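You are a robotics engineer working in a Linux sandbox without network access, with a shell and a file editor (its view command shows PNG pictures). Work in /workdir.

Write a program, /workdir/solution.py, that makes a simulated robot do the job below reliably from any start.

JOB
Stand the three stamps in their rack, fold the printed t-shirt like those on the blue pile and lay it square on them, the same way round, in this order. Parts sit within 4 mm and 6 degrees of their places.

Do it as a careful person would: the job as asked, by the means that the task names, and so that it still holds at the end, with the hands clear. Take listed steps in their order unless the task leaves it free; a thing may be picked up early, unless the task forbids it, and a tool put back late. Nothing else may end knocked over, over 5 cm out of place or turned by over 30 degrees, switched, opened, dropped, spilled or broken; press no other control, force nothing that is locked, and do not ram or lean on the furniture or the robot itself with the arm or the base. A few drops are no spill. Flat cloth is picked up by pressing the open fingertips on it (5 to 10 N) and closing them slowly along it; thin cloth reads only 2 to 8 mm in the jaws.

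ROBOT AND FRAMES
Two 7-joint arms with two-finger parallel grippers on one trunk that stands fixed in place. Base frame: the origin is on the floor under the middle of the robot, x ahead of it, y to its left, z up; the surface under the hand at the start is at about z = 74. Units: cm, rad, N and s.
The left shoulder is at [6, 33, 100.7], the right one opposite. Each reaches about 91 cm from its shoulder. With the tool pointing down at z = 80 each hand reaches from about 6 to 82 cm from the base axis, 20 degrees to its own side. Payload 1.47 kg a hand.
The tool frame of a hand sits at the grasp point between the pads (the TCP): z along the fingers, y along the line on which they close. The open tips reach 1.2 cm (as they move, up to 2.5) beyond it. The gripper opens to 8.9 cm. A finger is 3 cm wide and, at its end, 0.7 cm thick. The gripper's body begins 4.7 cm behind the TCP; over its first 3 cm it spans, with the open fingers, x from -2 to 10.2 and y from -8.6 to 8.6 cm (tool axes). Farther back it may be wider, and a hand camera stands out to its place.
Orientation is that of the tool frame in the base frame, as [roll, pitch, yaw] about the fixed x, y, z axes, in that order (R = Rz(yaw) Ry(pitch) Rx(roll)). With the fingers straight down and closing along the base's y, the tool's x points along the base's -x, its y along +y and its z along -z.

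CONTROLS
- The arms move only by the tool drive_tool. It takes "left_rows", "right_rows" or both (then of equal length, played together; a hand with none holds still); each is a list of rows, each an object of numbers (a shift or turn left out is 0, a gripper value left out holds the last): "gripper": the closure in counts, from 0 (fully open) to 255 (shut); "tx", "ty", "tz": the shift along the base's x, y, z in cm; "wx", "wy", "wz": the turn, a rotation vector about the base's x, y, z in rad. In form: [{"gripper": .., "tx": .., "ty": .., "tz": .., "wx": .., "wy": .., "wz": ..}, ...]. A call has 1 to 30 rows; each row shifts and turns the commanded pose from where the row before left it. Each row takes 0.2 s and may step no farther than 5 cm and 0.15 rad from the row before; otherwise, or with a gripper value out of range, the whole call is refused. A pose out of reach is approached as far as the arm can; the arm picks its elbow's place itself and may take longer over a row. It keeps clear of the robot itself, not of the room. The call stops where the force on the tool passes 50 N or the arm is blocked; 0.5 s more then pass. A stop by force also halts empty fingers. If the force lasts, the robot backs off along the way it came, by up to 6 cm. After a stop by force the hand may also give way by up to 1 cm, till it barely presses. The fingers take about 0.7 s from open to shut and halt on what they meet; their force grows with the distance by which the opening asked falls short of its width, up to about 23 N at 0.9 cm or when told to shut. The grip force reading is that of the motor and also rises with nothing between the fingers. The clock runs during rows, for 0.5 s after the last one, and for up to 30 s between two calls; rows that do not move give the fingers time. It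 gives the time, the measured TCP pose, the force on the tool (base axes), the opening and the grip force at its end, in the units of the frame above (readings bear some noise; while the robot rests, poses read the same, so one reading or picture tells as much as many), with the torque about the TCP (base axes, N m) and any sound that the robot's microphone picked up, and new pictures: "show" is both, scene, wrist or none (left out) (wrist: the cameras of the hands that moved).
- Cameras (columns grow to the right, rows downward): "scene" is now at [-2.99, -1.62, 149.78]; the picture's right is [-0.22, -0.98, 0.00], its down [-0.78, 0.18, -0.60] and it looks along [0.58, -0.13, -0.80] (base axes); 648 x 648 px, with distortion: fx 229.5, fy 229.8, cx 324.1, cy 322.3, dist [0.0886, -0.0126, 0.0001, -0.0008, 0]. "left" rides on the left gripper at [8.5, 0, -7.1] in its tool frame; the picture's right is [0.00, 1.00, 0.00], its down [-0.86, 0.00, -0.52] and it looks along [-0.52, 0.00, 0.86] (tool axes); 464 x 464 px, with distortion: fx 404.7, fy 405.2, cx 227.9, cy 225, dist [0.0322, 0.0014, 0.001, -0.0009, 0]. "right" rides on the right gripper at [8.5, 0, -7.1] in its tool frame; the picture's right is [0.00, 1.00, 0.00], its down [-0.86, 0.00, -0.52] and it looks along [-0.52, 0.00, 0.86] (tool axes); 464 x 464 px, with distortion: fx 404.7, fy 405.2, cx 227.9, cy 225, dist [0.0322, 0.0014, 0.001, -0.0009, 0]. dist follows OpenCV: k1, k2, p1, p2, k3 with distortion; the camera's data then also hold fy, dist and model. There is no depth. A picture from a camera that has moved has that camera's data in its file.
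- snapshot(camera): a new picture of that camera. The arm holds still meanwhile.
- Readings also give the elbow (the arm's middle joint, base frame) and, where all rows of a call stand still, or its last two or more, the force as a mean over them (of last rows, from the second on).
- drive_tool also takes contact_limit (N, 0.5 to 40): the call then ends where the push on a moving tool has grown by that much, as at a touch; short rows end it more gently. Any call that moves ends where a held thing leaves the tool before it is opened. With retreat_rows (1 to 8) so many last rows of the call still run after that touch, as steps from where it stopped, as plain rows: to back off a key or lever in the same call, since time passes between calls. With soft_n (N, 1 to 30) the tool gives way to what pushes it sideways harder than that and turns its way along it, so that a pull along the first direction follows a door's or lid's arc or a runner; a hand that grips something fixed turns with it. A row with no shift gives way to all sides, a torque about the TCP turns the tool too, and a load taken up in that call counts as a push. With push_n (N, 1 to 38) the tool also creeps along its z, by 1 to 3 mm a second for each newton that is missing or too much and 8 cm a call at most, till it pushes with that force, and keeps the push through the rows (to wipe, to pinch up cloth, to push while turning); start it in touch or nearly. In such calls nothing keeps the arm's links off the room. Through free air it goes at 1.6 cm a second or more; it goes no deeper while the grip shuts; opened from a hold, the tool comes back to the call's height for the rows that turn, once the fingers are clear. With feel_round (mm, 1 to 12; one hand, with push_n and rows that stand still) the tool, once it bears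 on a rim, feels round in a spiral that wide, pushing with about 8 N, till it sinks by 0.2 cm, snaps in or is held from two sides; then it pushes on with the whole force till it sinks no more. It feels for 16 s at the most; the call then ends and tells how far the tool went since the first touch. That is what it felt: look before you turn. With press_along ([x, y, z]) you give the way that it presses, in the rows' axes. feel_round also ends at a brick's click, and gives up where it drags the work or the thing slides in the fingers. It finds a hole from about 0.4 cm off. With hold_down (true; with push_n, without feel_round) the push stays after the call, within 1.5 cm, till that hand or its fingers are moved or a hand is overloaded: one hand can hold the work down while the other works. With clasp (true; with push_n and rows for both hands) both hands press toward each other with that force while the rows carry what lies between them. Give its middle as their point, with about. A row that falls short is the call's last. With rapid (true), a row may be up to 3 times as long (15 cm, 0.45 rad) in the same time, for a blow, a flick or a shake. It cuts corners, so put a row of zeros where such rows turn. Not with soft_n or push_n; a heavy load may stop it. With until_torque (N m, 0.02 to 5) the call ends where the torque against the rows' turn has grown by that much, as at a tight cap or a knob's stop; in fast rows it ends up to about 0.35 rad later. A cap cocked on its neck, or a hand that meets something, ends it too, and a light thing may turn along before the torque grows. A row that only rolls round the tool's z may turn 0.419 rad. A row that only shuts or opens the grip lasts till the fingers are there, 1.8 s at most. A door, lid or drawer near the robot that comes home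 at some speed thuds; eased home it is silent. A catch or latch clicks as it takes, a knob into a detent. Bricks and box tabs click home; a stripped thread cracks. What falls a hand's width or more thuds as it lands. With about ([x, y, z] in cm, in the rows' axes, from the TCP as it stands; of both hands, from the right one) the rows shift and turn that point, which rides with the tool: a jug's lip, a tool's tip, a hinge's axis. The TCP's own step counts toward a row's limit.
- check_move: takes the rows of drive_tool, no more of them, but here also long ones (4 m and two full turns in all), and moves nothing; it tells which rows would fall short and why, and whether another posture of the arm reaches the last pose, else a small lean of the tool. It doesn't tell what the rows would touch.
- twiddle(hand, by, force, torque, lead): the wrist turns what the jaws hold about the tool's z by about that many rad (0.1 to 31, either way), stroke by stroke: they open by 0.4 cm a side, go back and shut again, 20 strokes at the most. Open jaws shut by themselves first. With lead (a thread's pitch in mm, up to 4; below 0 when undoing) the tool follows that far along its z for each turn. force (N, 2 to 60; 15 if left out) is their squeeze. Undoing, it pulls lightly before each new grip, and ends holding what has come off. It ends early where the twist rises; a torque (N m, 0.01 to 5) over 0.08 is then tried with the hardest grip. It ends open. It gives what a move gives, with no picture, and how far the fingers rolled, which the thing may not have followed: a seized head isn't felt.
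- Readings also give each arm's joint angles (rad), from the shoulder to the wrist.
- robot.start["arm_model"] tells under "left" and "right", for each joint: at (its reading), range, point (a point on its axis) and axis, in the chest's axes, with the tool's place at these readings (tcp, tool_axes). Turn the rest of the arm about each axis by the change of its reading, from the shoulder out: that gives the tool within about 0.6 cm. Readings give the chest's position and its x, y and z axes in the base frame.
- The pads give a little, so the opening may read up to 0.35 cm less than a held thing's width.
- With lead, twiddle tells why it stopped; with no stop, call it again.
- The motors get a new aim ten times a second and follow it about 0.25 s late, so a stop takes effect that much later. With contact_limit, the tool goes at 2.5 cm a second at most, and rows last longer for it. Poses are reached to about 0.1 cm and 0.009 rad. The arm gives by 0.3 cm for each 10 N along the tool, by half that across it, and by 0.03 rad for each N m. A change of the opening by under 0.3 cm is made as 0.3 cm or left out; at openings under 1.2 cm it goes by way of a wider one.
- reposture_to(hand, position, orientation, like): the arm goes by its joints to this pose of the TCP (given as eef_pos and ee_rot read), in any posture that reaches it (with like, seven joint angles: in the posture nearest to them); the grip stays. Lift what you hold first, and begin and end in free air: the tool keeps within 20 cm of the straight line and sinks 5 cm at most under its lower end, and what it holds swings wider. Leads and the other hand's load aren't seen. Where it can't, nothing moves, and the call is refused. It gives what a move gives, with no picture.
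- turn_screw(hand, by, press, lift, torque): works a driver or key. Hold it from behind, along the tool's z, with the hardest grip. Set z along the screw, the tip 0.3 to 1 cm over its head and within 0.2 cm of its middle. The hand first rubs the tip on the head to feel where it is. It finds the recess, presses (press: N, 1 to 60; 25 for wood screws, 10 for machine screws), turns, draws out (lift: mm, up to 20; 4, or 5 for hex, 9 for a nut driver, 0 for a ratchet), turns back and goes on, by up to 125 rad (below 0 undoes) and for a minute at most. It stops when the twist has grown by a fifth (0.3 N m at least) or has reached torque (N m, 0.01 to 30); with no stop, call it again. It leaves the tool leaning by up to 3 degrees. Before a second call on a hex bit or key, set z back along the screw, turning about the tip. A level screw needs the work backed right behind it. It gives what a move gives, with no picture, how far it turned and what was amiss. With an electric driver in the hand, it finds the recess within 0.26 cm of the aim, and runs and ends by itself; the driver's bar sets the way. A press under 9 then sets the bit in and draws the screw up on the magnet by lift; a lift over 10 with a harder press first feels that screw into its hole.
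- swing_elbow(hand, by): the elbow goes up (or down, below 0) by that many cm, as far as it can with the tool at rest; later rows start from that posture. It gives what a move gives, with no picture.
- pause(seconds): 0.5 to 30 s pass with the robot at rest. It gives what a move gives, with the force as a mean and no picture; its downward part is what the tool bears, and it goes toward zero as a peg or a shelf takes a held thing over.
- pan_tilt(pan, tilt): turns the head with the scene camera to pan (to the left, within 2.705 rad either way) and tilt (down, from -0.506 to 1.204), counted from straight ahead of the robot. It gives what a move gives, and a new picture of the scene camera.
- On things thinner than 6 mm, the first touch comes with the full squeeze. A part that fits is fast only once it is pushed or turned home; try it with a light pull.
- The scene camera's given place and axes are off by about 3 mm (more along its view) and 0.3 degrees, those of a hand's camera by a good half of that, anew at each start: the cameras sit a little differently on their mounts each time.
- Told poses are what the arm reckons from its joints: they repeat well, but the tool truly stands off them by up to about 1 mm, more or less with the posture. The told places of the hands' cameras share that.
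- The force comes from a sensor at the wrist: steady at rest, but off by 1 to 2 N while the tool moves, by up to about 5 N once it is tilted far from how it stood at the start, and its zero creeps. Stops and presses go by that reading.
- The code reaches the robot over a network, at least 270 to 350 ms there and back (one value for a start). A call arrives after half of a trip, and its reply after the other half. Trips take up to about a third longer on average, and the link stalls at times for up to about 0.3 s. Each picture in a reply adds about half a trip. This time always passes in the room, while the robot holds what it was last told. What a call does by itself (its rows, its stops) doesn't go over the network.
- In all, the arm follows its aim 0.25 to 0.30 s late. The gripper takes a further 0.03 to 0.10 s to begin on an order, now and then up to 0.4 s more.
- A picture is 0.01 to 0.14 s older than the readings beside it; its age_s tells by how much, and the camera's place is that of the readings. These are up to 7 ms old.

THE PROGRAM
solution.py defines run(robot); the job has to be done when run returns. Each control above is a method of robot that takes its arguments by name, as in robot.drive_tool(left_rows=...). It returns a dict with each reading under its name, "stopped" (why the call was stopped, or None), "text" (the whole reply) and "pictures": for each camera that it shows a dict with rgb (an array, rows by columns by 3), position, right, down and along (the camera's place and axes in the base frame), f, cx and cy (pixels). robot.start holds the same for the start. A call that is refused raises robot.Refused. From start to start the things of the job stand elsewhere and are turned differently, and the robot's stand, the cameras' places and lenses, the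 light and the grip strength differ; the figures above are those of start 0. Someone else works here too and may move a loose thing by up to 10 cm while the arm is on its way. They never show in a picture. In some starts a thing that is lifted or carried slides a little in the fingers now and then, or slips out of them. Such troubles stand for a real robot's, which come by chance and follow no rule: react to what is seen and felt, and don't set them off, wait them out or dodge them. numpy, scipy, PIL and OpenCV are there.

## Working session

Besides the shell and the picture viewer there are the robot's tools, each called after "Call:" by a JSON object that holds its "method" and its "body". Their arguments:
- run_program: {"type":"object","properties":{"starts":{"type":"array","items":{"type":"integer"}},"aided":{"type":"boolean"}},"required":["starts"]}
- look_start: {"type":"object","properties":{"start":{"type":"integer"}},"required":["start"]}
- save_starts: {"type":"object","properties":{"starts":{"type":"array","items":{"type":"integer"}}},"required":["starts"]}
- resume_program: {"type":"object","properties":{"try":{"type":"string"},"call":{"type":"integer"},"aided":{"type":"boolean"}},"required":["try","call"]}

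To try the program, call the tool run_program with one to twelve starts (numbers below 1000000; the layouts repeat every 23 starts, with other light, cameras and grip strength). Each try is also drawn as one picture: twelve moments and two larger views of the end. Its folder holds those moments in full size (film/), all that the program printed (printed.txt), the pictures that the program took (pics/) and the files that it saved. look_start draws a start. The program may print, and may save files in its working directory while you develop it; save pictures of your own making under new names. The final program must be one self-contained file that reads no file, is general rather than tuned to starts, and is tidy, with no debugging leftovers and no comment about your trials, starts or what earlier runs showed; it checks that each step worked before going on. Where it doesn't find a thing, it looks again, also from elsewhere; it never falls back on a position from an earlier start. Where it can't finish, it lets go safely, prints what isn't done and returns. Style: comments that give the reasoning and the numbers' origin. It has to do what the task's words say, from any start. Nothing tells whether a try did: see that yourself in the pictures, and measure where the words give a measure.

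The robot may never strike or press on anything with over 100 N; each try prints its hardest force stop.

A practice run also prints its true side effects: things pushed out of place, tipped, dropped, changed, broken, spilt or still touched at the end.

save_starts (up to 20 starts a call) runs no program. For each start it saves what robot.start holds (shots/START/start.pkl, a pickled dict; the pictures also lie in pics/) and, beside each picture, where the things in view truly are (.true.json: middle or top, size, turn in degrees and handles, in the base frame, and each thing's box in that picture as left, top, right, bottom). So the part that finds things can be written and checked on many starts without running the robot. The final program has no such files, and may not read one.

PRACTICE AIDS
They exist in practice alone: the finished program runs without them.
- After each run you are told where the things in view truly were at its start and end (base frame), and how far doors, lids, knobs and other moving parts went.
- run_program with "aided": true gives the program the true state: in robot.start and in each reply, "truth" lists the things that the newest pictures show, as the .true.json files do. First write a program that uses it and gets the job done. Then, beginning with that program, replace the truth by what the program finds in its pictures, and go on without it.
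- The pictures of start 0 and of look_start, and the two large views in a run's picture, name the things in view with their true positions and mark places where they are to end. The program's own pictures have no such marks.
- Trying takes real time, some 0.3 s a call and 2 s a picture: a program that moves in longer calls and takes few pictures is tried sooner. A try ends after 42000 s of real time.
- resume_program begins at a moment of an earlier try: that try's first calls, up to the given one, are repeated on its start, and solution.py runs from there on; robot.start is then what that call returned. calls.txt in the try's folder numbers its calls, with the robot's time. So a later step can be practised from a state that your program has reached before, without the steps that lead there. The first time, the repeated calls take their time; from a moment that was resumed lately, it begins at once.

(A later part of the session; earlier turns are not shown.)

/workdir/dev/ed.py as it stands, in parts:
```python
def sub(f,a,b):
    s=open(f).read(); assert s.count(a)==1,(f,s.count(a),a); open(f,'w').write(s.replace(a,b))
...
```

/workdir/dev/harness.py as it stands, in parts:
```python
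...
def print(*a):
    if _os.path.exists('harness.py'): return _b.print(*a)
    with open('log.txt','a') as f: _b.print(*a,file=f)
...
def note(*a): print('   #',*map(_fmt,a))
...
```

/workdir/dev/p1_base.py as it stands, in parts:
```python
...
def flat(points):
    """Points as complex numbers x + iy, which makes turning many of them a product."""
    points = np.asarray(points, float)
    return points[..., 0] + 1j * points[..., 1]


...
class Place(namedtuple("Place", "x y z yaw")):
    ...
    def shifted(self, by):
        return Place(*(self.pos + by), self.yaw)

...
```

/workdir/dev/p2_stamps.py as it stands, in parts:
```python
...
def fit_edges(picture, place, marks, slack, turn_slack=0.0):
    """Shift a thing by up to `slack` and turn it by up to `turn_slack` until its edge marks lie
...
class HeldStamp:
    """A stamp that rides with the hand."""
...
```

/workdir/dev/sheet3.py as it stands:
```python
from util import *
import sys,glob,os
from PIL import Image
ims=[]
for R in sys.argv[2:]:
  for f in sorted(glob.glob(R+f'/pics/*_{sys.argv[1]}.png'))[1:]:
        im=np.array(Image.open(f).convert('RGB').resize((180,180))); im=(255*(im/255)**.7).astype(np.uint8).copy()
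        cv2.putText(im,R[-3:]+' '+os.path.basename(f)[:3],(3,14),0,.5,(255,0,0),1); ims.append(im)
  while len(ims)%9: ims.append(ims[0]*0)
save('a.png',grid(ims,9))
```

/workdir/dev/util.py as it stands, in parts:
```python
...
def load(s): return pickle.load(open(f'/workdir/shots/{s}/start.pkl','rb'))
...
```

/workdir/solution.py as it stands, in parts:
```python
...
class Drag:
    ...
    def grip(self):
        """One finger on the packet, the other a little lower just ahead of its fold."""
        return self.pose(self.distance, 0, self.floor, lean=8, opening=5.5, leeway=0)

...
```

```bash
cd /workdir/dev; python sheet3.py left ../runs/070_start172 ../runs/070_start176 ../runs/070_start179
```

```text
(no output)
```

View /workdir/dev/a.png

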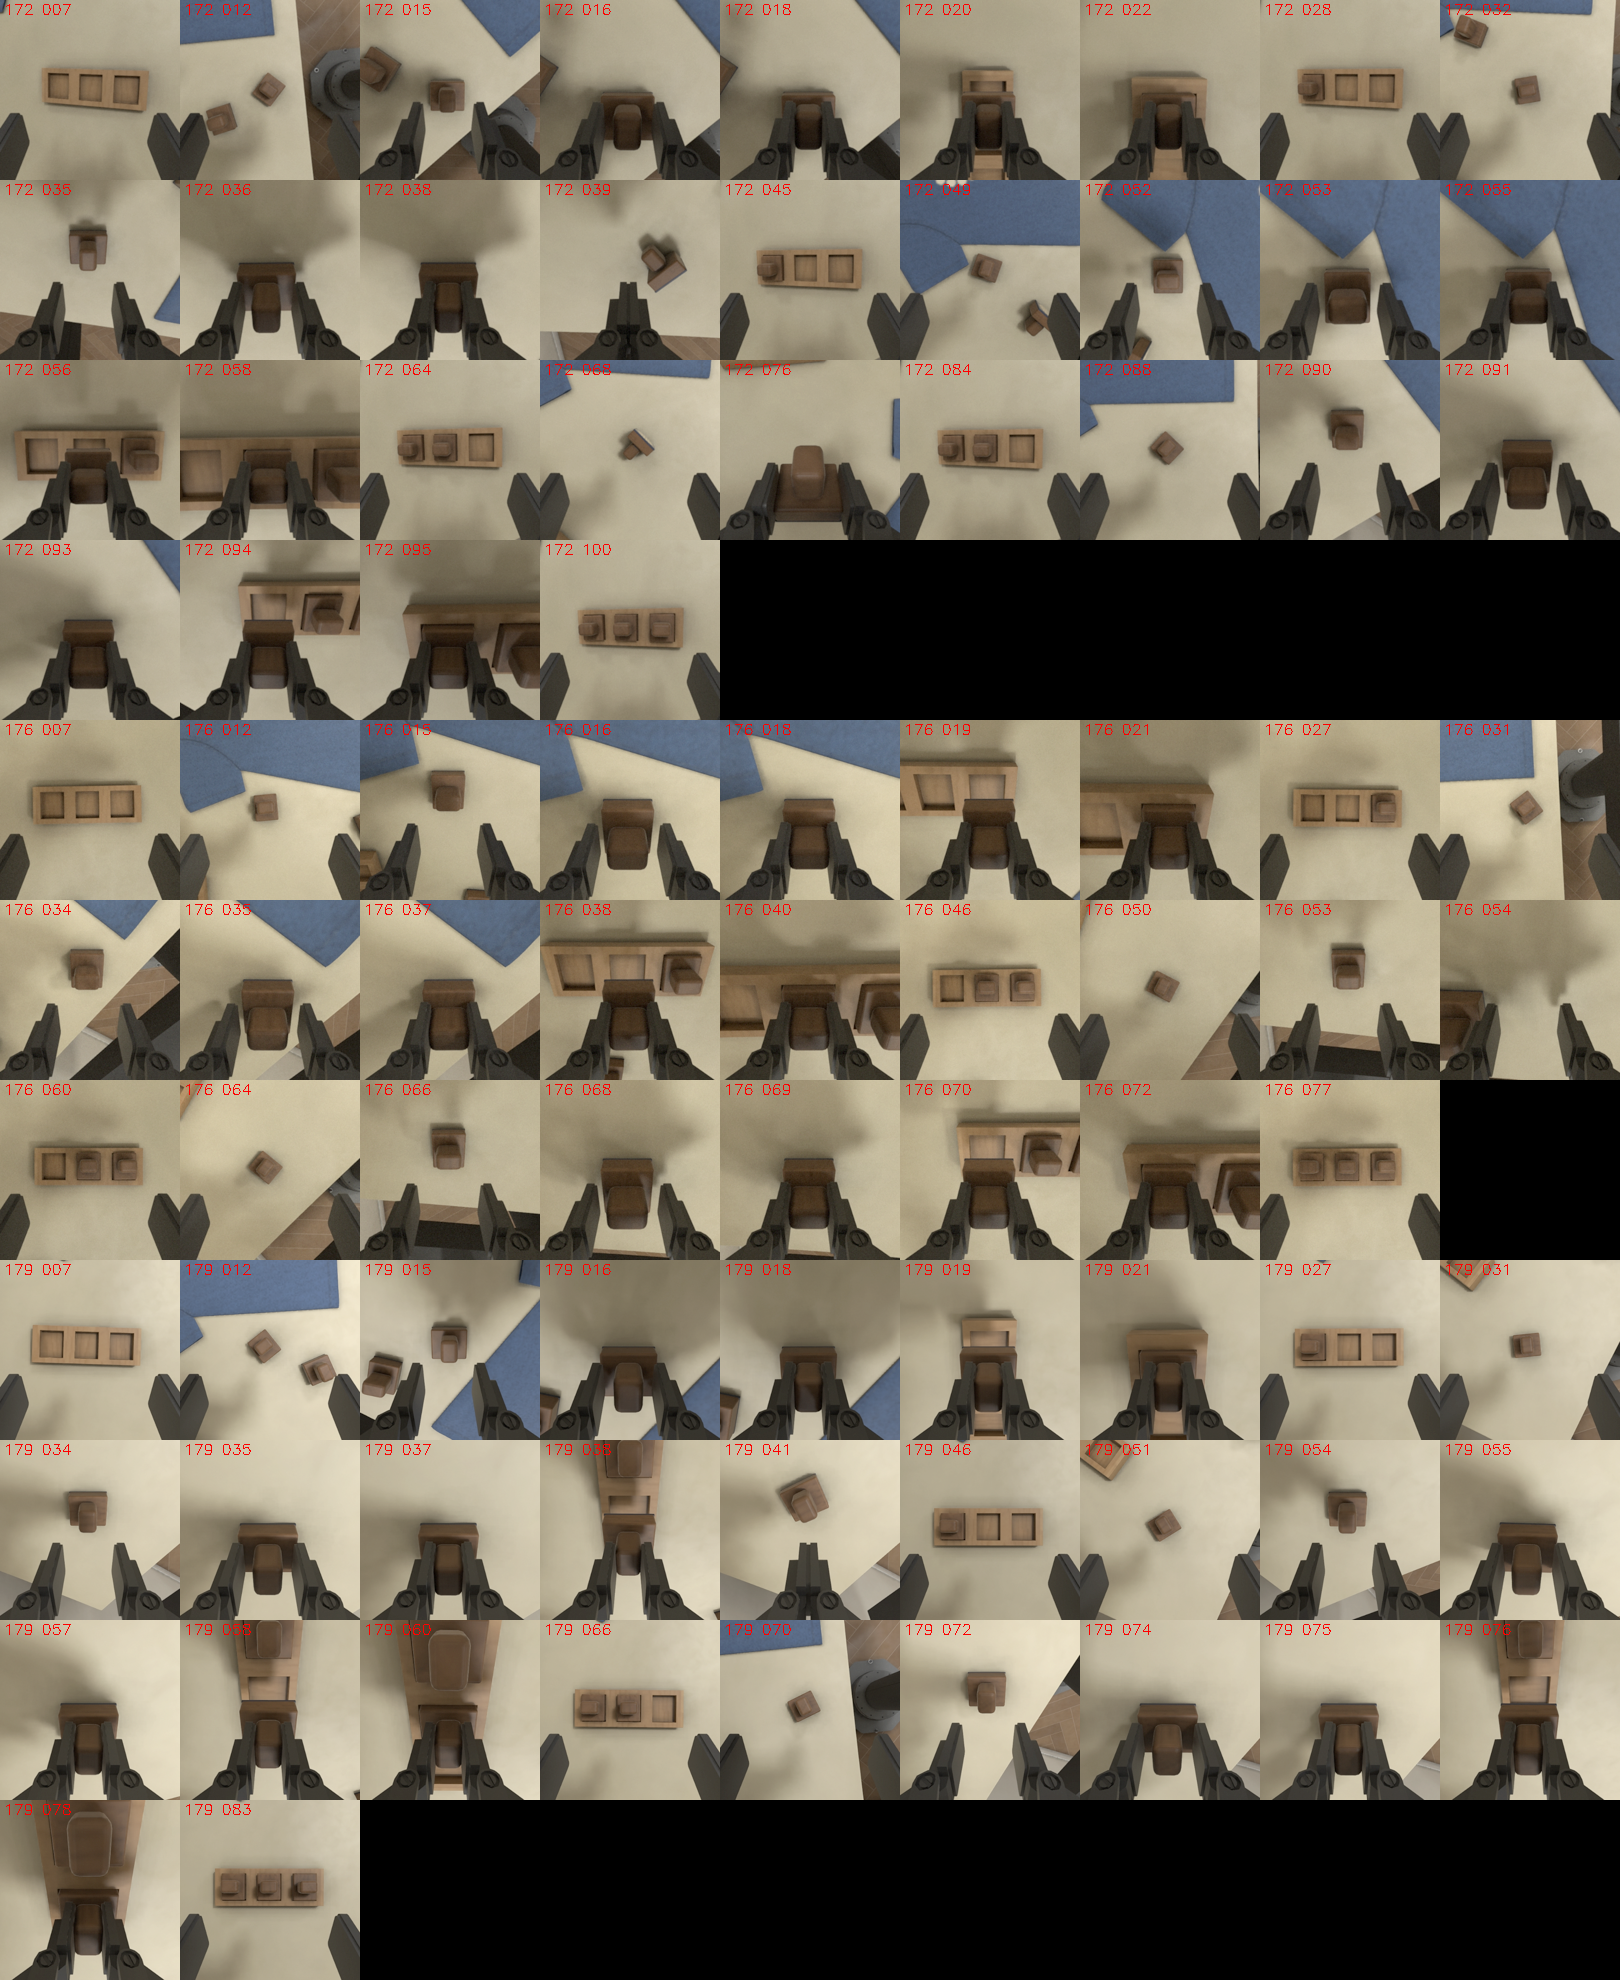

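```bash
cd /workdir/dev; cat skew.py; echo ------; cat tp.py; echo -----; cat rid.py; ls ../runs | cut -c1-3 | uniq -c | tail -16
```

```text
import sys; sys.path.insert(0,'/workdir/dev')
from util import *
import cur as S
from multiprocessing import Pool
def shirt(f,tc,z):
    p=loadpic(f); P=S.Picture(p,tc); P.clear[280:,:75]=0; P.clear[280:,-85:]=0
    aim=p['position']+(z-p['position'][2])/p['along'][2]*p['along']
    return P,p,min(S.find_shirts(S.Plan(P,aim,42,6)),key=lambda s:np.linalg.norm(s.place.pos-aim))
def one(D):
  try:
    if 'lies on the pile' not in open(D+'/printed.txt').read() and not glob.glob(D+'/log.txt'): return None
    fs=sorted(glob.glob(D+'/pics/*_right.png'))
    tc=S.Picture(loadpic(fs[1])).table_colour()
    last=loadpic(fs[-1])['position']; k=len(fs)-1
    while np.linalg.norm(loadpic(fs[k-1])['position']-last)<.3: k-=1
    pile=shirt(fs[1],tc,S.PILE_TOP)[2].point_collar(0).centre
    pk=shirt(fs[k-1],tc,S.TABLE+2)[2].point_collar(pile.yaw+40)
    drag=S.Drag(pk.centre._replace(z=S.TABLE+1.2),pk.size[0],pile)
    res=dict(D=D[8:],n=int(D.split('start')[1]),pile=tuple(pile),rel=pile.to_own(pk.centre.pos)[:2],turn=pk.place.yaw-pile.yaw,side=drag.sideways,size=pk.size,ims=[],sh=[])
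    for f in (fs[k],fs[-1]):
        P,p,sh=shirt(f,tc,S.PILE_TOP+1.5); sh.point_collar(pile.yaw)
        o=pile.to_own(sh.place.to_base(sh.rim)); s=o[o[:,0]>3,1]; t=o[o[:,0]<-3,1]
        res['sh'].append((s.max()-9.45,-s.min()-9.45,t.max()-9.45,-t.min()-9.45,pile.to_own(sh.place.pos)[1]))
        g=np.arange(-14,14,.125); pts=pile._replace(z=S.PILE_TOP+1.5).to_base(np.stack([*np.meshgrid(-g,-g,indexing='ij'),np.zeros((len(g),len(g)))],-1))
        uv=P.project(pts).astype(np.float32); im=cv2.remap(p['rgb'],uv[...,0],uv[...,1],cv2.INTER_CUBIC)
        res['ims'].append((255*(im/255)**.7).astype(np.uint8))
    return res
  except Exception as e: print(D,repr(e)[:80])
if __name__=='__main__':
    Ds=sorted(sum([glob.glob(f'../runs/{r}_start*') for r in sys.argv[1:]],[]))
    R=[r for r in Pool(4).map(one,Ds) if r]
    pickle.dump(R,open('skew.pkl','wb'))
    for r in sorted(R,key=lambda r:(r['n']%23)):
        print('L%2d'%(r['n']%23),r['D'].replace('_start',' ').ljust(9),'pile %3.0f %3.0f %3.0f'%(r['pile'][0],r['pile'][1],r['pile'][3]),'rel %4.1f %4.1f turn %2.0f side %2d'%(*r['rel'],r['turn'],r['side']),*['| %4.1f %4.1f  %4.1f %4.1f p %4.1f'%s for s in r['sh']])
------
from util import *
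import os
P={}
for s in sorted(map(int,os.listdir('/workdir/shots'))):
    for t in truth(s):
        if t['name'].startswith('folded') and t['centre'][2]>76: P.setdefault(s%23,t)
for f in glob.glob('/workdir/runs/0[12]*_start*/log.pkl'):
    s=int(f.split('start')[1].split('/')[0].split('_')[0])
    if s%23 in P: continue
    for l in pickle.load(open(f,'rb')):
        for t in l[4] or []:
            if t['name'].startswith('folded') and t['centre'][2]>76: P.setdefault(s%23,t)
pickle.dump(P,open('piles.pkl','wb'))
def rel(s,*pts):
    p=P[s%23]; return [(complex(*q)-complex(*p['centre'][:2]))/np.exp(1j*np.radians(p['yaw']+90)) for q in pts]
if __name__=='__main__':
  print(len(P),{k:v for k,v in P[12].items() if k not in('box','corners')})
  for s,m,n in [(159,(50.1,-56.1),(62,-54.2)),(160,(60.8,-58.7),(71.8,-59)),(164,(62.8,-54.1),(74.9,-54.3)),(165,(58.5,-66.5),(69.8,-65.4)),(167,(58.8,-58.9),(69.8,-60)),(168,(52.8,-66),(64.4,-68.8)),(171,(48,-52.8),(59.6,-50.9)),(172,(69.6,-68.1),(81,-68.1)),(173,(67,-68),(79,-67.5)),(174,(51.6,-72.1),(62.6,-67.6)),(175,(59.1,-67.7),(71.2,-66.8)),(176,(43,-49.5),(53.9,-45.6)),(177,(48,-61.7),(59,-58.3)),(178,(55.1,-46.6),(66.3,-43.1)),(179,(56.3,-65.5),(67,-68.6)),(180,(67.7,-65.6),(78.4,-68.4)),(181,(61.7,-47.6),(73.9,-48.4)),(182,(49.8,-56.6),(61.6,-56))]:
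    a,b=rel(s,m,n); print(s,'L%d'%(s%23),P[s%23]['centre'][:2],P[s%23]['yaw']+90,'mid %.1f %.1f neck %.1f %.1f ax %.0f'%(a.real,a.imag,b.real,b.imag,np.angle(b-a,deg=True)))
-----
import sys; sys.path.insert(0,'/workdir/dev')
from util import *
import cur as S
def shirt(f,tc,z):
    p=loadpic(f); P=S.Picture(p,tc); P.clear[280:,:75]=0; P.clear[280:,-85:]=0
    aim=p['position']+(z-p['position'][2])/p['along'][2]*p['along']
    return P,p,min(S.find_shirts(S.Plan(P,aim,42,6)),key=lambda s:np.linalg.norm(s.place.pos-aim)).point_collar(0)
ims=[]
for D in sorted(sum([glob.glob(f'../runs/{r}_start*') for r in sys.argv[1:]],[])):
    if D[-3:] in('126','154','156') and D[8:11]<'059': continue
    tc=S.Picture(loadpic(sorted(glob.glob(D+'/pics/*_right.png'))[1])).table_colour()
    fs=sorted(glob.glob(D+'/pics/*_right.png'))
    pile=shirt(fs[1],tc,S.PILE_TOP)[2].centre
    # pictures taken from the same place as the last one
    last=loadpic(fs[-1])['position']; on=[f for f in fs[-4:] if np.linalg.norm(loadpic(f)['position']-last)<.3]
    out=D[-3:]
    for f in (on[0],on[-1]):
        P,p,sh=shirt(f,tc,S.PILE_TOP+1.5)
        w=[np.ptp(sh.place._replace(yaw=pile.yaw+a).to_own(sh.dots)[:,1]) for a in (20,0,-22,-35,-50)]
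        hull=cv2.contourArea(cv2.convexHull(sh.dots[:,:2].astype(np.float32)))
        o=pile.to_own(sh.place.to_base(sh.rim)); out+=f'  | w{sh.print_width(pile.yaw-22):.1f} ahead {-o[np.abs(o[:,1])<3,0].min()-11.45:.1f} {-o[:,0].min()-11.45:.1f} print {np.round(pile.to_own(sh.place.pos)[:2]+(3.8,0),1)} back {o[:,0].max()-11.45:.1f}'
        g=np.arange(-14,14,.125); pts=pile._replace(z=S.PILE_TOP+1.5).to_base(np.stack([*np.meshgrid(-g,-g,indexing='ij'),np.zeros((len(g),len(g)))],-1))
        uv=P.project(pts).astype(np.float32); im=cv2.remap(p['rgb'],uv[...,0],uv[...,1],cv2.INTER_CUBIC)
        im=(255*(im/255)**.7).astype(np.uint8); cv2.putText(im,D[-3:],(3,14),0,.5,(255,0,0),2); ims.append(im)
    print(out)
save('a.png',grid(ims,8))
      1 050
      1 051
     12 052
      8 053
      8 054
      8 055
      6 056
     12 057
     12 058
      1 064
      1 065
     12 066
     12 067
     12 068
     12 069
     12 070
```

```bash
cd /workdir/dev; python skew.py 057 058 066 067 070 >/dev/null; python - <<'E'
import pickle,numpy as np
R=pickle.load(open('skew.pkl','rb'))
for r in sorted(R,key=lambda r:r['turn']):
    s=r['sh'][0]
    print('L%2d %4d turn %2.0f side %2d pyaw %3.0f | shL %4.1f shR %4.1f fL %4.1f fR %4.1f p %4.1f'%(r['n']%23,r['n'],r['turn'],r['side'],r['pile'][3],*s))
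X=np.array([[1,r['turn'],r['side']] for r in R]); 
for name,y in (('sh',[r['sh'][0][0]-r['sh'][0][1] for r in R]),('fold',[r['sh'][0][2]-r['sh'][0][3] for r in R]),('p',[r['sh'][0][4] for r in R])):
    y=np.array(y); c=np.linalg.lstsq(X,y,rcond=None)[0]; print(name,c.round(3),y.std().round(2),(y-X@c).std().round(2),y.mean().round(2))
E
```

```text
L13  151 turn 18 side  0 pyaw  26 | shL -0.1 shR -0.3 fL -0.3 fR -0.9 p -0.0
L16 1005 turn 18 side  0 pyaw  15 | shL  0.1 shR  0.1 fL -0.6 fR -0.8 p  0.3
L14  175 turn 18 side 15 pyaw   4 | shL  0.7 shR -0.5 fL -0.4 fR -1.1 p  0.6
L 9  147 turn 19 side  0 pyaw  11 | shL  0.4 shR -0.2 fL -0.6 fR -0.2 p -0.3
L13  174 turn 19 side  0 pyaw  26 | shL -0.3 shR  1.3 fL -0.6 fR -0.5 p  0.0
L14  152 turn 19 side 18 pyaw   5 | shL  0.1 shR -0.3 fL  0.1 fR -1.3 p -0.2
L 8 1020 turn 19 side  0 pyaw  -0 | shL  0.3 shR -0.3 fL  0.1 fR -1.1 p  0.4
L 4  142 turn 19 side  3 pyaw  14 | shL  1.2 shR -0.8 fL -0.1 fR -0.7 p  0.1
L 8  146 turn 19 side  0 pyaw  -1 | shL  1.1 shR -0.5 fL -0.3 fR -0.7 p  0.5
L21  182 turn 19 side  0 pyaw   5 | shL -0.4 shR -0.6 fL -0.4 fR -1.0 p  0.2
L10  148 turn 20 side  0 pyaw   4 | shL  0.5 shR -0.3 fL -0.3 fR -1.1 p -0.0
L 9 1021 turn 20 side  0 pyaw  12 | shL -0.5 shR -0.1 fL -1.0 fR -0.8 p -0.5
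L21  159 turn 20 side  0 pyaw   6 | shL  0.9 shR -0.3 fL  0.0 fR -1.0 p  0.9
L16  177 turn 20 side  0 pyaw  16 | shL -0.1 shR -0.4 fL -0.6 fR -0.7 p  0.3
L15  153 turn 20 side  0 pyaw  14 | shL -0.0 shR  0.1 fL -0.7 fR -0.6 p -0.3
L10  171 turn 20 side  0 pyaw   4 | shL  0.6 shR -0.7 fL -0.3 fR -0.6 p -0.1
L17  178 turn 20 side  0 pyaw  10 | shL  0.8 shR -0.2 fL -0.1 fR -1.2 p  0.8
L21  136 turn 20 side  0 pyaw   5 | shL -0.2 shR  0.3 fL -0.7 fR -0.5 p -0.4
L 5 1086 turn 20 side  0 pyaw -10 | shL  0.4 shR  0.3 fL -0.3 fR -0.9 p  0.8
L 9  170 turn 20 side  0 pyaw  12 | shL  0.2 shR -0.5 fL -0.7 fR -1.0 p -0.1
L15 1027 turn 20 side  0 pyaw  14 | shL  0.5 shR -0.8 fL -0.4 fR -1.0 p  0.0
L 8  169 turn 20 side  0 pyaw  -2 | shL  0.1 shR -0.9 fL -0.8 fR -1.0 p -0.2
L 0  138 turn 21 side  0 pyaw  -2 | shL  0.1 shR -0.5 fL -0.6 fR -0.6 p -0.0
L 8 1089 turn 21 side  0 pyaw  -2 | shL -0.3 shR  0.2 fL -1.0 fR -0.4 p  0.0
L 0  161 turn 21 side  0 pyaw  -2 | shL -0.0 shR  0.5 fL -0.6 fR -0.4 p -0.2
L15  176 turn 21 side  0 pyaw  15 | shL  1.0 shR -0.3 fL -0.0 fR -1.1 p -0.1
L 5  143 turn 21 side  0 pyaw -10 | shL  0.0 shR -0.7 fL -0.7 fR -0.5 p -0.1
L 1  162 turn 22 side  0 pyaw  -5 | shL  0.3 shR -0.3 fL -0.4 fR -0.6 p -0.3
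L 2  163 turn 22 side  0 pyaw  -5 | shL  0.7 shR -0.6 fL -0.1 fR -0.9 p  0.4
L 7  168 turn 22 side 12 pyaw -11 | shL  1.0 shR -0.9 fL  0.3 fR -1.2 p -0.3
L 6  144 turn 22 side 15 pyaw  -4 | shL  1.8 shR -0.8 fL  0.1 fR -0.9 p  0.3
L 2 1037 turn 22 side  0 pyaw  -6 | shL  0.4 shR -0.9 fL -0.3 fR -0.5 p -0.3
L 5  166 turn 22 side  0 pyaw -10 | shL  0.3 shR  0.6 fL -0.5 fR -0.1 p  0.4
L 6  167 turn 23 side 15 pyaw  -3 | shL -0.0 shR  0.4 fL -0.5 fR -0.3 p -1.0
L 4  165 turn 23 side  9 pyaw  14 | shL -0.3 shR  0.6 fL -1.0 fR -0.0 p -1.2
L 2  140 turn 23 side  0 pyaw  -6 | shL  0.6 shR  0.4 fL -0.8 fR -0.1 p -1.2
L22  137 turn 24 side 18 pyaw   1 | shL -0.7 shR  0.5 fL -0.6 fR -0.6 p -0.1
L 1  139 turn 24 side  0 pyaw  -4 | shL -0.6 shR  1.5 fL -1.2 fR -0.2 p -0.6
L22  160 turn 24 side 18 pyaw   1 | shL  0.5 shR -0.5 fL -0.4 fR -1.0 p  0.1
L 7  145 turn 31 side  9 pyaw -11 | shL  0.9 shR -0.9 fL  0.3 fR -1.0 p  0.6
L 3  164 turn 32 side 24 pyaw  -2 | shL -0.0 shR -0.2 fL -0.7 fR -0.5 p  0.1
L 3 1038 turn 32 side 27 pyaw  -3 | shL -0.1 shR  0.5 fL -0.7 fR -0.6 p -0.5
L 3  141 turn 33 side 24 pyaw  -3 | shL -0.1 shR  0.4 fL -0.4 fR -1.5 p -0.1
L20  158 turn 39 side 18 pyaw -14 | shL  1.1 shR  0.1 fL  0.4 fR -0.4 p  0.1
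L20 1032 turn 41 side 21 pyaw -14 | shL  0.4 shR -0.1 fL -0.7 fR -0.6 p -0.4
L20  135 turn 41 side 21 pyaw -14 | shL -0.9 shR  1.0 fL -1.2 fR -0.6 p -0.9
L20  181 turn 42 side 18 pyaw -14 | shL  1.7 shR -0.6 fL  0.4 fR -0.9 p  1.3
L18  179 turn 43 side 15 pyaw -12 | shL -0.5 shR  1.1 fL -0.7 fR  0.5 p -0.3
L12  150 turn 52 side 30 pyaw  -3 | shL -0.5 shR  0.2 fL -1.1 fR -0.8 p -1.0
L12  173 turn 59 side 33 pyaw  -2 | shL  2.7 shR -0.9 fL  0.7 fR -1.4 p  1.2
L12 1070 turn 65 side 36 pyaw  -2 | shL  1.8 shR -1.0 fL  0.2 fR -1.4 p  0.7
L19  157 turn 67 side 30 pyaw -12 | shL  0.7 shR -0.6 fL -0.2 fR -0.6 p  0.2
L19 1054 turn 68 side 30 pyaw -12 | shL -0.8 shR  2.4 fL  0.1 fR -0.0 p -0.7
L19  180 turn 72 side 33 pyaw -12 | shL -0.6 shR -0.1 fL -0.1 fR -1.2 p  0.4
L11  149 turn 74 side 42 pyaw  -6 | shL  0.7 shR -1.0 fL -0.7 fR -1.5 p  0.2
L11 1023 turn 76 side 42 pyaw  -6 | shL  1.9 shR -1.0 fL -0.2 fR -1.4 p  0.2
L11  172 turn 76 side 45 pyaw  -5 | shL  1.4 shR -0.9 fL  0.4 fR -1.5 p  1.0
sh [ 0.339 -0.001  0.018] 1.31 1.29 0.51
fold [ 0.226 -0.003  0.022] 0.73 0.68 0.39
p [-0.22   0.01  -0.007] 0.54 0.53 0.01
```

```bash
cd /workdir/dev; cat ed.py; cat build.sh; grep -n "held = HeldStamp" -A6 p2_stamps.py; grep -n "flat = np.asarray" -A2 p1_base.py; grep -n "def holds_stamp" -A8 p2_stamps.py; grep -n "#DEV" p*.py | wc -l
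```

```text
def sub(f,a,b):
    s=open(f).read(); assert s.count(a)==1,(f,s.count(a),a); open(f,'w').write(s.replace(a,b))
def between(f,a,b,new):
    s=open(f).read(); i=s.index(a); j=s.index(b,i); open(f,'w').write(s[:i]+new+s[j:])
cd /workdir/dev
if [ "$1" = final ]; then cat p1_base.py p2_stamps.py p3_see.py p4_fold.py p5_run.py | grep -v "#DEV" > ../solution.py
else cat p1_base.py p2_stamps.py p3_see.py p4_fold.py p5_run.py harness.py e8.py > ../solution.py; fi
440:        held = HeldStamp(arms, self.HAND, picture,
441-                         stamp.shifted((centred.pos - stamp.pos) @ across * across))
442-        note('held', held.offset, (centred.pos - stamp.pos) @ grip.rot, _)  #DEV
443-        return held
444-
445-    def carry_to(self, goal):
446-        """Carry at a level by rows, turning the way round that the wrist allows."""
394:        flat = np.asarray(cells, float) / self.scale
395-        return self.corner + np.concatenate([flat, np.zeros_like(flat[..., :1])], axis=-1)
396-
202:def holds_stamp(picture, pocket):
203-    """A seated stamp shows its handle's top; the grain of an empty floor scores half that."""
204-    top = pocket.to_base(ring(*STAMP_RINGS[-1]))
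205-    strength = fit_edges(picture, pocket, top, 0.1)[1]
206-    note('handle', strength)  #DEV
207-    return strength > 0.34
208-
209-
210-# ---------------------------------------------------------------------- placing stamps
298
```

```bash
cd /workdir/dev; python - <<'E'
from ed import *
sub('p2_stamps.py','''        held = HeldStamp(arms, self.HAND, picture,
                         stamp.shifted((centred.pos - stamp.pos) @ across * across))
        note('held', held.offset, (centred.pos - stamp.pos) @ grip.rot, _)  #DEV
        return held
''','''        return HeldStamp(arms, self.HAND, picture,
                         stamp.shifted((centred.pos - stamp.pos) @ across * across))
''')
sub('p1_base.py','''        flat = np.asarray(cells, float) / self.scale
        return self.corner + np.concatenate([flat, np.zeros_like(flat[..., :1])], axis=-1)''','''        level = np.asarray(cells, float) / self.scale
        return self.corner + np.concatenate([level, np.zeros_like(level[..., :1])], axis=-1)''')
sub('p2_stamps.py','''    strength = fit_edges(picture, pocket, top, 0.1)[1]
    note('handle', strength)  #DEV
    return strength > 0.34''','''    return fit_edges(picture, pocket, top, 0.1)[1] > 0.34''')
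E
sh build.sh final; cd ..; diff solution.py dev/solution_v070.py; python -m pyflakes solution.py 2>&1 | head; python -c "import solution"; cp solution.py dev/solution_v071.py; awk 'length>100' solution.py | wc -l
```

```text
394,395c394,395
<         level = np.asarray(cells, float) / self.scale
<         return self.corner + np.concatenate([level, np.zeros_like(level[..., :1])], axis=-1)
---
>         flat = np.asarray(cells, float) / self.scale
>         return self.corner + np.concatenate([flat, np.zeros_like(flat[..., :1])], axis=-1)
651c651,652
<     return fit_edges(picture, pocket, top, 0.1)[1] > 0.34
---
>     strength = fit_edges(picture, pocket, top, 0.1)[1]
>     return strength > 0.34
881c882
<         return HeldStamp(arms, self.HAND, picture,
---
>         held = HeldStamp(arms, self.HAND, picture,
882a884
>         return held
python3.13: No module named pyflakes
0
```

Call:
{"method": "run_program", "body": {"starts": [156,183,184,185,186,187,188,189,190,191,192,193]}}

```text
start 156: the program ran to its end; ended at 478 s after 164 calls; force stops 0; side effects: none; picture: runs/071_start156/film.png
truly, at the start (base frame, cm): stamp rack middle [69.3, 17.2, 75.0], turned -102.0 degrees; carved stamp middle [47.3, 26.8, 76.3], turned 33.0 degrees; carved stamp middle [50.7, -2.2, 76.3], turned -55.0 degrees; carved stamp middle [41.4, 2.5, 76.3], turned -160.0 degrees; printed t-shirt middle [60.1, -25.0, 74.2], its own corners (two of the hem, then the upper outer ends) [[37.0, -8.3, 74.2], [37.0, -41.6, 74.2], [71.6, -50.2, 74.3], [71.6, 0.2, 74.3]], the middle of its top edge [80.4, -25.0, 74.2], 100% lying open
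truly, at the end (base frame, cm): stamp rack middle [69.1, 17.9, 75.0], turned -102.0 degrees; carved stamp middle [63.1, 19.1, 77.3], turned 79.0 degrees; carved stamp middle [75.2, 16.6, 77.3], turned -103.0 degrees; carved stamp middle [69.2, 17.8, 77.3], turned -101.0 degrees; printed t-shirt middle [56.6, -65.2, 79.3], its own corners (two of the hem, then the upper outer ends) [[66.4, -63.2, 79.1], [62.5, -71.0, 79.9], [63.0, -65.2, 78.8], [59.1, -71.3, 79.7]], the middle of its top edge [68.0, -67.9, 78.3], 28% lying open
The three stamps stand in their rack.
The t-shirt lies on the pile, with its edges up to 0.4 cm and its size -0.2 cm beyond the pile's, and its print 0.9 cm off theirs.

start 183: the program ran to its end; ended at 471 s after 169 calls; force stops 0; side effects: none; picture: runs/071_start183/film.png
truly, at the start (base frame, cm): stamp rack middle [62.8, 26.8, 75.0], turned -74.0 degrees; carved stamp middle [60.0, 6.9, 76.3], turned 127.0 degrees; carved stamp middle [51.1, 5.1, 76.3], turned -57.0 degrees; carved stamp middle [41.7, 3.8, 76.3], turned 88.0 degrees; printed t-shirt middle [60.1, -20.0, 74.2], its own corners (two of the hem, then the upper outer ends) [[37.0, -3.3, 74.2], [37.0, -36.6, 74.2], [71.6, -45.2, 74.3], [71.6, 5.2, 74.3]], the middle of its top edge [80.4, -20.0, 74.2], 100% lying open
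truly, at the end (base frame, cm): stamp rack middle [62.2, 27.0, 75.0], turned -74.0 degrees; carved stamp middle [68.3, 28.6, 77.3], turned 105.0 degrees; carved stamp middle [56.3, 25.3, 77.3], turned -74.0 degrees; carved stamp middle [62.3, 27.0, 77.3], turned 106.0 degrees; printed t-shirt middle [61.2, -59.7, 79.3], its own corners (two of the hem, then the upper outer ends) [[67.4, -47.6, 76.3], [68.4, -64.6, 79.2], [66.8, -56.9, 78.6], [66.4, -63.2, 79.5]], the middle of its top edge [72.9, -59.7, 78.1], 31% lying open
The three stamps stand in their rack.
The t-shirt lies on the pile, with its edges up to 1.2 cm and its size 2.0 cm beyond the pile's, and its print 1.9 cm off theirs.

start 184: the program ran to its end; ended at 563 s after 206 calls; force stops 0; side effects: none; picture: runs/071_start184/film.png
truly, at the start (base frame, cm): stamp rack middle [57.5, 13.5, 75.0], turned 180.0 degrees; carved stamp middle [41.9, 6.9, 76.3], turned 143.0 degrees; carved stamp middle [48.8, 26.9, 76.3], turned -168.0 degrees; carved stamp middle [47.8, 16.4, 76.3], turned 112.0 degrees; printed t-shirt middle [60.1, -20.0, 74.2], its own corners (two of the hem, then the upper outer ends) [[37.0, -3.3, 74.2], [37.0, -36.6, 74.2], [71.6, -45.2, 74.3], [71.6, 5.2, 74.3]], the middle of its top edge [80.4, -20.0, 74.2], 100% lying open
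truly, at the end (base frame, cm): stamp rack middle [57.1, 13.9, 75.0], turned -180.0 degrees; carved stamp middle [57.2, 7.6, 77.3], turned -179.0 degrees; carved stamp middle [57.1, 13.8, 77.3], turned 180.0 degrees; carved stamp middle [57.1, 20.1, 77.3], turned -1.0 degrees; printed t-shirt middle [53.3, -58.8, 79.3], its own corners (two of the hem, then the upper outer ends) [[62.4, -54.1, 79.2], [62.5, -64.9, 79.0], [59.1, -57.4, 78.7], [56.0, -63.3, 79.4]], the middle of its top edge [64.9, -58.5, 78.3], 29% lying open; folded blue t-shirt middle [54.7, -59.0, 77.1], turned -92.0 degrees
The three stamps stand in their rack.
The t-shirt lies on the pile, with its edges up to 0.8 cm and its size 1.1 cm beyond the pile's, and its print 1.0 cm off theirs.

start 185: the program ran to its end; ended at 438 s after 159 calls; force stops 0; side effects: none; picture: runs/071_start185/film.png
truly, at the start (base frame, cm): stamp rack middle [43.0, 39.3, 75.0], turned 146.0 degrees; carved stamp middle [45.3, 7.9, 76.3], turned -146.0 degrees; carved stamp middle [48.5, 17.3, 76.3], turned -104.0 degrees; carved stamp middle [62.3, 16.2, 76.3], turned -65.0 degrees; printed t-shirt middle [55.1, -15.0, 74.2], its own corners (two of the hem, then the upper outer ends) [[32.0, 1.7, 74.2], [32.0, -31.6, 74.2], [66.6, -40.2, 74.3], [66.6, 10.2, 74.3]], the middle of its top edge [75.4, -15.0, 74.2], 100% lying open
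truly, at the end (base frame, cm): stamp rack middle [42.7, 39.1, 75.0], turned 145.0 degrees; carved stamp middle [39.2, 34.0, 77.3], turned -34.0 degrees; carved stamp middle [46.3, 44.2, 77.3], turned -35.0 degrees; carved stamp middle [42.7, 39.1, 77.3], turned -35.0 degrees; printed t-shirt middle [50.0, -53.1, 79.3], its own corners (two of the hem, then the upper outer ends) [[58.1, -48.7, 79.1], [57.9, -56.3, 79.0], [55.8, -50.1, 79.5], [53.0, -58.4, 79.5]], the middle of its top edge [61.6, -54.1, 78.3], 27% lying open; folded blue t-shirt middle [52.0, -52.9, 77.1], turned -94.0 degrees; folded blue t-shirt middle [53.0, -54.1, 75.0], turned -96.0 degrees
The three stamps stand in their rack.
The t-shirt lies on the pile, with its edges up to 0.7 cm and its size 0.7 cm beyond the pile's, and its print 1.3 cm off theirs.

start 186: the program ran to its end; ended at 483 s after 174 calls; force stops 0; side effects: none; picture: runs/071_start186/film.png
truly, at the start (base frame, cm): stamp rack middle [73.5, 23.8, 75.0], turned -161.0 degrees; carved stamp middle [58.0, 36.3, 76.3], turned -142.0 degrees; carved stamp middle [43.6, 17.3, 76.3], turned -40.0 degrees; carved stamp middle [63.2, 20.9, 76.3], turned 4.0 degrees; printed t-shirt middle [65.1, -15.0, 74.2], its own corners (two of the hem, then the upper outer ends) [[42.0, 1.7, 74.2], [42.0, -31.6, 74.2], [76.6, -40.2, 74.3], [76.6, 10.2, 74.3]], the middle of its top edge [85.4, -15.0, 74.2], 100% lying open
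truly, at the end (base frame, cm): stamp rack middle [73.0, 23.9, 75.0], turned -160.0 degrees; carved stamp middle [71.0, 29.7, 77.3], turned -161.0 degrees; carved stamp middle [75.2, 18.1, 77.3], turned 21.0 degrees; carved stamp middle [73.1, 23.8, 77.3], turned 20.0 degrees; printed t-shirt middle [54.3, -49.3, 79.3], its own corners (two of the hem, then the upper outer ends) [[59.9, -45.9, 79.3], [62.3, -52.2, 79.0], [59.5, -46.4, 79.1], [57.4, -54.7, 79.4]], the middle of its top edge [65.8, -50.4, 78.3], 28% lying open; folded blue t-shirt middle [56.2, -48.6, 77.1], turned -95.0 degrees
The three stamps stand in their rack.
The t-shirt lies on the pile, with its edges up to 1.0 cm and its size 0.4 cm beyond the pile's, and its print 2.0 cm off theirs.

start 187: the program ran to its end; ended at 489 s after 174 calls; force stops 0; side effects: none; picture: runs/071_start187/film.png
truly, at the start (base frame, cm): stamp rack middle [66.5, 21.9, 75.0], turned -172.0 degrees; carved stamp middle [53.7, 10.3, 76.3], turned 59.0 degrees; carved stamp middle [51.5, 27.2, 76.3], turned 165.0 degrees; carved stamp middle [43.0, 14.1, 76.3], turned -87.0 degrees; printed t-shirt middle [65.1, -15.0, 74.2], its own corners (two of the hem, then the upper outer ends) [[42.0, 1.7, 74.2], [42.0, -31.6, 74.2], [76.6, -40.2, 74.3], [76.6, 10.2, 74.3]], the middle of its top edge [85.4, -15.0, 74.2], 100% lying open
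truly, at the end (base frame, cm): stamp rack middle [66.0, 22.2, 75.0], turned -171.0 degrees; carved stamp middle [67.0, 16.1, 77.3], turned 9.0 degrees; carved stamp middle [65.1, 28.2, 77.3], turned -172.0 degrees; carved stamp middle [66.0, 22.1, 77.3], turned 9.0 degrees; printed t-shirt middle [63.6, -53.5, 79.3], its own corners (two of the hem, then the upper outer ends) [[71.9, -49.1, 79.1], [71.1, -59.7, 79.1], [69.3, -51.9, 78.7], [67.4, -57.8, 79.3]], the middle of its top edge [75.3, -53.5, 77.8], 29% lying open
The three stamps stand in their rack.
The t-shirt lies on the pile, with its edges up to 1.2 cm and its size 0.5 cm beyond the pile's, and its print 0.6 cm off theirs.

start 188: the program ran to its end; ended at 480 s after 174 calls; force stops 0; side effects: none; picture: runs/071_start188/film.png
truly, at the start (base frame, cm): stamp rack middle [65.5, 29.1, 75.0], turned -174.0 degrees; carved stamp middle [44.8, 11.5, 76.3], turned 112.0 degrees; carved stamp middle [55.7, -0.6, 76.3], turned -89.0 degrees; carved stamp middle [48.2, 4.2, 76.3], turned -172.0 degrees; printed t-shirt middle [65.1, -25.0, 74.2], its own corners (two of the hem, then the upper outer ends) [[42.0, -8.3, 74.2], [42.0, -41.6, 74.2], [76.6, -50.2, 74.3], [76.6, 0.2, 74.3]], the middle of its top edge [85.4, -25.0, 74.2], 100% lying open
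truly, at the end (base frame, cm): stamp rack middle [65.1, 29.5, 75.0], turned -174.0 degrees; carved stamp middle [65.8, 23.4, 77.3], turned -173.0 degrees; carved stamp middle [65.1, 29.5, 77.3], turned 6.0 degrees; carved stamp middle [64.4, 35.7, 77.3], turned -174.0 degrees; printed t-shirt middle [58.0, -66.5, 79.3], its own corners (two of the hem, then the upper outer ends) [[66.0, -60.2, 79.0], [67.6, -68.1, 79.1], [62.0, -62.0, 78.9], [61.8, -70.8, 79.5]], the middle of its top edge [69.4, -64.5, 78.3], 28% lying open
The three stamps stand in their rack.
The t-shirt lies on the pile, with its edges up to 0.3 cm and its size 0.5 cm beyond the pile's, and its print 1.0 cm off theirs.

start 189: the program ran to its end; ended at 538 s after 184 calls; force stops 0; side effects: none; picture: runs/071_start189/film.png
truly, at the start (base frame, cm): stamp rack middle [73.0, 28.8, 75.0], turned 97.0 degrees; carved stamp middle [49.8, 31.0, 76.3], turned -42.0 degrees; carved stamp middle [47.8, 14.5, 76.3], turned -64.0 degrees; carved stamp middle [58.1, 35.7, 76.3], turned -4.0 degrees; printed t-shirt middle [65.1, -10.0, 74.2], its own corners (two of the hem, then the upper outer ends) [[42.0, 6.7, 74.2], [42.0, -26.6, 74.2], [76.6, -35.2, 74.3], [76.6, 15.2, 74.3]], the middle of its top edge [85.4, -10.0, 74.2], 100% lying open
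truly, at the end (base frame, cm): stamp rack middle [72.5, 28.9, 75.0], turned 97.0 degrees; carved stamp middle [72.6, 28.9, 77.3], turned -83.0 degrees; carved stamp middle [66.4, 28.2, 77.3], turned -83.0 degrees; carved stamp middle [78.7, 29.6, 77.3], turned -84.0 degrees; printed t-shirt middle [55.0, -44.9, 79.2], its own corners (two of the hem, then the upper outer ends) [[65.7, -40.0, 79.2], [63.9, -49.2, 79.1], [60.0, -42.2, 78.6], [57.4, -50.2, 79.5]], the middle of its top edge [65.7, -47.6, 78.3], 28% lying open; folded blue t-shirt middle [56.0, -43.9, 77.1], turned -99.0 degrees
The three stamps stand in their rack.
The t-shirt lies on the pile, with its edges up to 1.9 cm and its size 2.2 cm beyond the pile's, and its print 2.0 cm off theirs.

start 190: the program ran to its end; ended at 537 s after 190 calls; force stops 0; side effects: none; picture: runs/071_start190/film.png
truly, at the start (base frame, cm): stamp rack middle [71.0, 27.4, 75.0], turned -111.0 degrees; carved stamp middle [70.2, 15.3, 76.3], turned 98.0 degrees; carved stamp middle [57.0, 2.0, 76.3], turned -91.0 degrees; carved stamp middle [51.9, 19.0, 76.3], turned -20.0 degrees; printed t-shirt middle [65.1, -20.0, 74.2], its own corners (two of the hem, then the upper outer ends) [[42.0, -3.3, 74.2], [42.0, -36.6, 74.2], [76.6, -45.2, 74.3], [76.6, 5.2, 74.3]], the middle of its top edge [85.4, -20.0, 74.2], 100% lying open
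truly, at the end (base frame, cm): stamp rack middle [70.4, 27.2, 75.0], turned -110.0 degrees; carved stamp middle [70.5, 27.2, 77.3], turned 70.0 degrees; carved stamp middle [76.3, 25.1, 77.3], turned -109.0 degrees; carved stamp middle [64.6, 29.3, 77.3], turned 70.0 degrees; printed t-shirt middle [58.2, -58.1, 79.3], its own corners (two of the hem, then the upper outer ends) [[65.5, -54.2, 79.7], [65.3, -62.2, 79.2], [63.8, -54.3, 79.1], [61.0, -63.1, 79.7]], the middle of its top edge [69.8, -58.9, 78.3], 27% lying open
The three stamps stand in their rack.
The t-shirt lies on the pile, with its edges up to 0.4 cm and its size 0.0 cm beyond the pile's, and its print 1.1 cm off theirs.

start 191: the program ran to its end; ended at 506 s after 186 calls; force stops 0; side effects: none; picture: runs/071_start191/film.png
truly, at the start (base frame, cm): stamp rack middle [54.9, 11.7, 75.0], turned -85.0 degrees; carved stamp middle [38.0, 11.6, 76.3], turned -103.0 degrees; carved stamp middle [40.2, -4.3, 76.3], turned 2.0 degrees; carved stamp middle [51.1, -10.3, 76.3], turned -4.0 degrees; printed t-shirt middle [60.1, -30.0, 74.2], its own corners (two of the hem, then the upper outer ends) [[37.0, -13.3, 74.2], [37.0, -46.6, 74.2], [71.6, -55.2, 74.3], [71.6, -4.8, 74.3]], the middle of its top edge [80.4, -30.0, 74.2], 100% lying open
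truly, at the end (base frame, cm): stamp rack middle [54.6, 12.3, 75.0], turned -86.0 degrees; carved stamp middle [60.9, 12.7, 77.3], turned -87.0 degrees; carved stamp middle [54.7, 12.3, 77.3], turned 95.0 degrees; carved stamp middle [48.5, 11.8, 77.3], turned 95.0 degrees; printed t-shirt middle [52.7, -66.4, 79.3], its own corners (two of the hem, then the upper outer ends) [[60.1, -65.6, 79.0], [59.8, -72.8, 79.1], [59.2, -66.0, 78.9], [54.6, -71.7, 79.5]], the middle of its top edge [63.4, -70.0, 78.3], 28% lying open
The three stamps stand in their rack.
The t-shirt lies on the pile, with its edges up to 0.7 cm and its size 0.2 cm beyond the pile's, and its print 1.2 cm off theirs.

start 192: the program ran to its end; ended at 438 s after 164 calls; force stops 0; side effects: none; picture: runs/071_start192/film.png
truly, at the start (base frame, cm): stamp rack middle [45.6, 27.4, 75.0], turned -86.0 degrees; carved stamp middle [43.1, 6.3, 76.3], turned 58.0 degrees; carved stamp middle [40.4, 15.7, 76.3], turned -69.0 degrees; carved stamp middle [60.0, 15.8, 76.3], turned 151.0 degrees; printed t-shirt middle [55.1, -20.0, 74.2], its own corners (two of the hem, then the upper outer ends) [[32.0, -3.3, 74.2], [32.0, -36.6, 74.2], [66.6, -45.2, 74.3], [66.6, 5.2, 74.3]], the middle of its top edge [75.4, -20.0, 74.2], 100% lying open
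truly, at the end (base frame, cm): stamp rack middle [45.1, 27.6, 75.0], turned -86.0 degrees; carved stamp middle [39.0, 27.1, 77.3], turned 95.0 degrees; carved stamp middle [45.1, 27.6, 77.3], turned -86.0 degrees; carved stamp middle [51.3, 28.0, 77.3], turned 94.0 degrees; printed t-shirt middle [45.1, -55.2, 79.4], its own corners (two of the hem, then the upper outer ends) [[52.6, -51.8, 79.0], [49.6, -58.4, 79.7], [50.8, -54.3, 78.7], [50.0, -59.6, 80.4]], the middle of its top edge [56.6, -55.6, 78.3], 28% lying open; folded blue t-shirt middle [46.9, -54.8, 77.1], turned -91.0 degrees; folded blue t-shirt middle [47.9, -55.7, 75.0], turned -93.0 degrees
The three stamps stand in their rack.
The t-shirt lies on the pile, with its edges up to 0.8 cm and its size 0.8 cm beyond the pile's, and its print 1.2 cm off theirs.

start 193: the program ran to its end; ended at 459 s after 169 calls; force stops 0; side effects: none; picture: runs/071_start193/film.png
truly, at the start (base frame, cm): stamp rack middle [62.5, 24.0, 75.0], turned 95.0 degrees; carved stamp middle [47.7, 0.7, 76.3], turned -170.0 degrees; carved stamp middle [70.3, 9.9, 76.3], turned -106.0 degrees; carved stamp middle [46.3, 25.6, 76.3], turned -16.0 degrees; printed t-shirt middle [65.1, -20.0, 74.2], its own corners (two of the hem, then the upper outer ends) [[42.0, -3.3, 74.2], [42.0, -36.6, 74.2], [76.6, -45.2, 74.3], [76.6, 5.2, 74.3]], the middle of its top edge [85.4, -20.0, 74.2], 100% lying open
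truly, at the end (base frame, cm): stamp rack middle [62.2, 24.5, 75.0], turned 94.0 degrees; carved stamp middle [56.0, 24.0, 77.3], turned -84.0 degrees; carved stamp middle [68.4, 24.9, 77.3], turned -86.0 degrees; carved stamp middle [62.2, 24.5, 77.3], turned -85.0 degrees; printed t-shirt middle [52.7, -57.1, 79.5], its own corners (two of the hem, then the upper outer ends) [[59.0, -50.5, 79.6], [59.5, -60.1, 79.9], [57.1, -52.8, 78.7], [57.0, -61.2, 80.0]], the middle of its top edge [63.7, -54.4, 78.3], 27% lying open; folded blue t-shirt middle [54.4, -56.4, 77.1], turned -77.0 degrees
The three stamps stand in their rack.
The t-shirt lies on the pile, with its edges up to 0.6 cm and its size -0.0 cm beyond the pile's, and its print 1.5 cm off theirs.
```

```bash
cd /workdir/dev; cp solution_v071.py cur.py; python rid.py 071
```

```text
156  | w11.8 ahead -0.5 -0.5 print [-0.3 -0.3] back 0.3  | w12.5 ahead -0.6 -0.6 print [-0.3 -0.8] back 0.3
183  | w11.3 ahead -0.9 -0.9 print [ 0.3 -1.6] back 0.8  | w12.4 ahead -0.9 -0.9 print [ 0.4 -1.8] back 0.8
184  | w11.8 ahead 0.1 0.3 print [-1.   0.1] back 0.0  | w12.4 ahead 0.2 0.3 print [-1. -0.] back -0.0
185  | w12.0 ahead 0.5 0.5 print [-1.2 -0.3] back -0.5  | w12.4 ahead 0.6 0.7 print [-1.1 -0.4] back -0.6
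186  | w11.8 ahead 0.7 0.7 print [-1.  -0.4] back 0.3  | w12.6 ahead 0.9 0.9 print [-1.5 -1.4] back -0.4
187  | w11.6 ahead -0.9 -0.9 print [0.5 0.3] back 0.9  | w12.4 ahead -0.9 -0.9 print [0.6 0.1] back 1.1
188  | w11.8 ahead 0.1 0.1 print [-0.8 -0.6] back 0.2  | w12.3 ahead 0.1 0.1 print [-0.7 -0.6] back 0.2
189  | w11.8 ahead -0.3 -0.3 print [-1.1 -1.5] back -0.0  | w12.5 ahead -0.2 -0.2 print [-1.2 -1.7] back -0.0
190  | w11.9 ahead 0.3 0.3 print [-0.9 -0.1] back -0.4  | w12.5 ahead 0.4 0.4 print [-1.  -0.3] back -0.4
191  | w11.4 ahead 0.3 0.3 print [-1.1 -0.1] back -0.4  | w12.2 ahead 0.3 0.3 print [-1.  -0.8] back -0.2
192  | w11.8 ahead 0.4 0.4 print [-0.9 -0.4] back -0.4  | w12.6 ahead 0.5 0.5 print [-1.  -0.7] back -0.5
193  | w12.1 ahead 0.3 0.4 print [-1.5 -0.2] back -0.8  | w12.4 ahead 0.4 0.5 print [-1.4 -0.2] back -0.9
```

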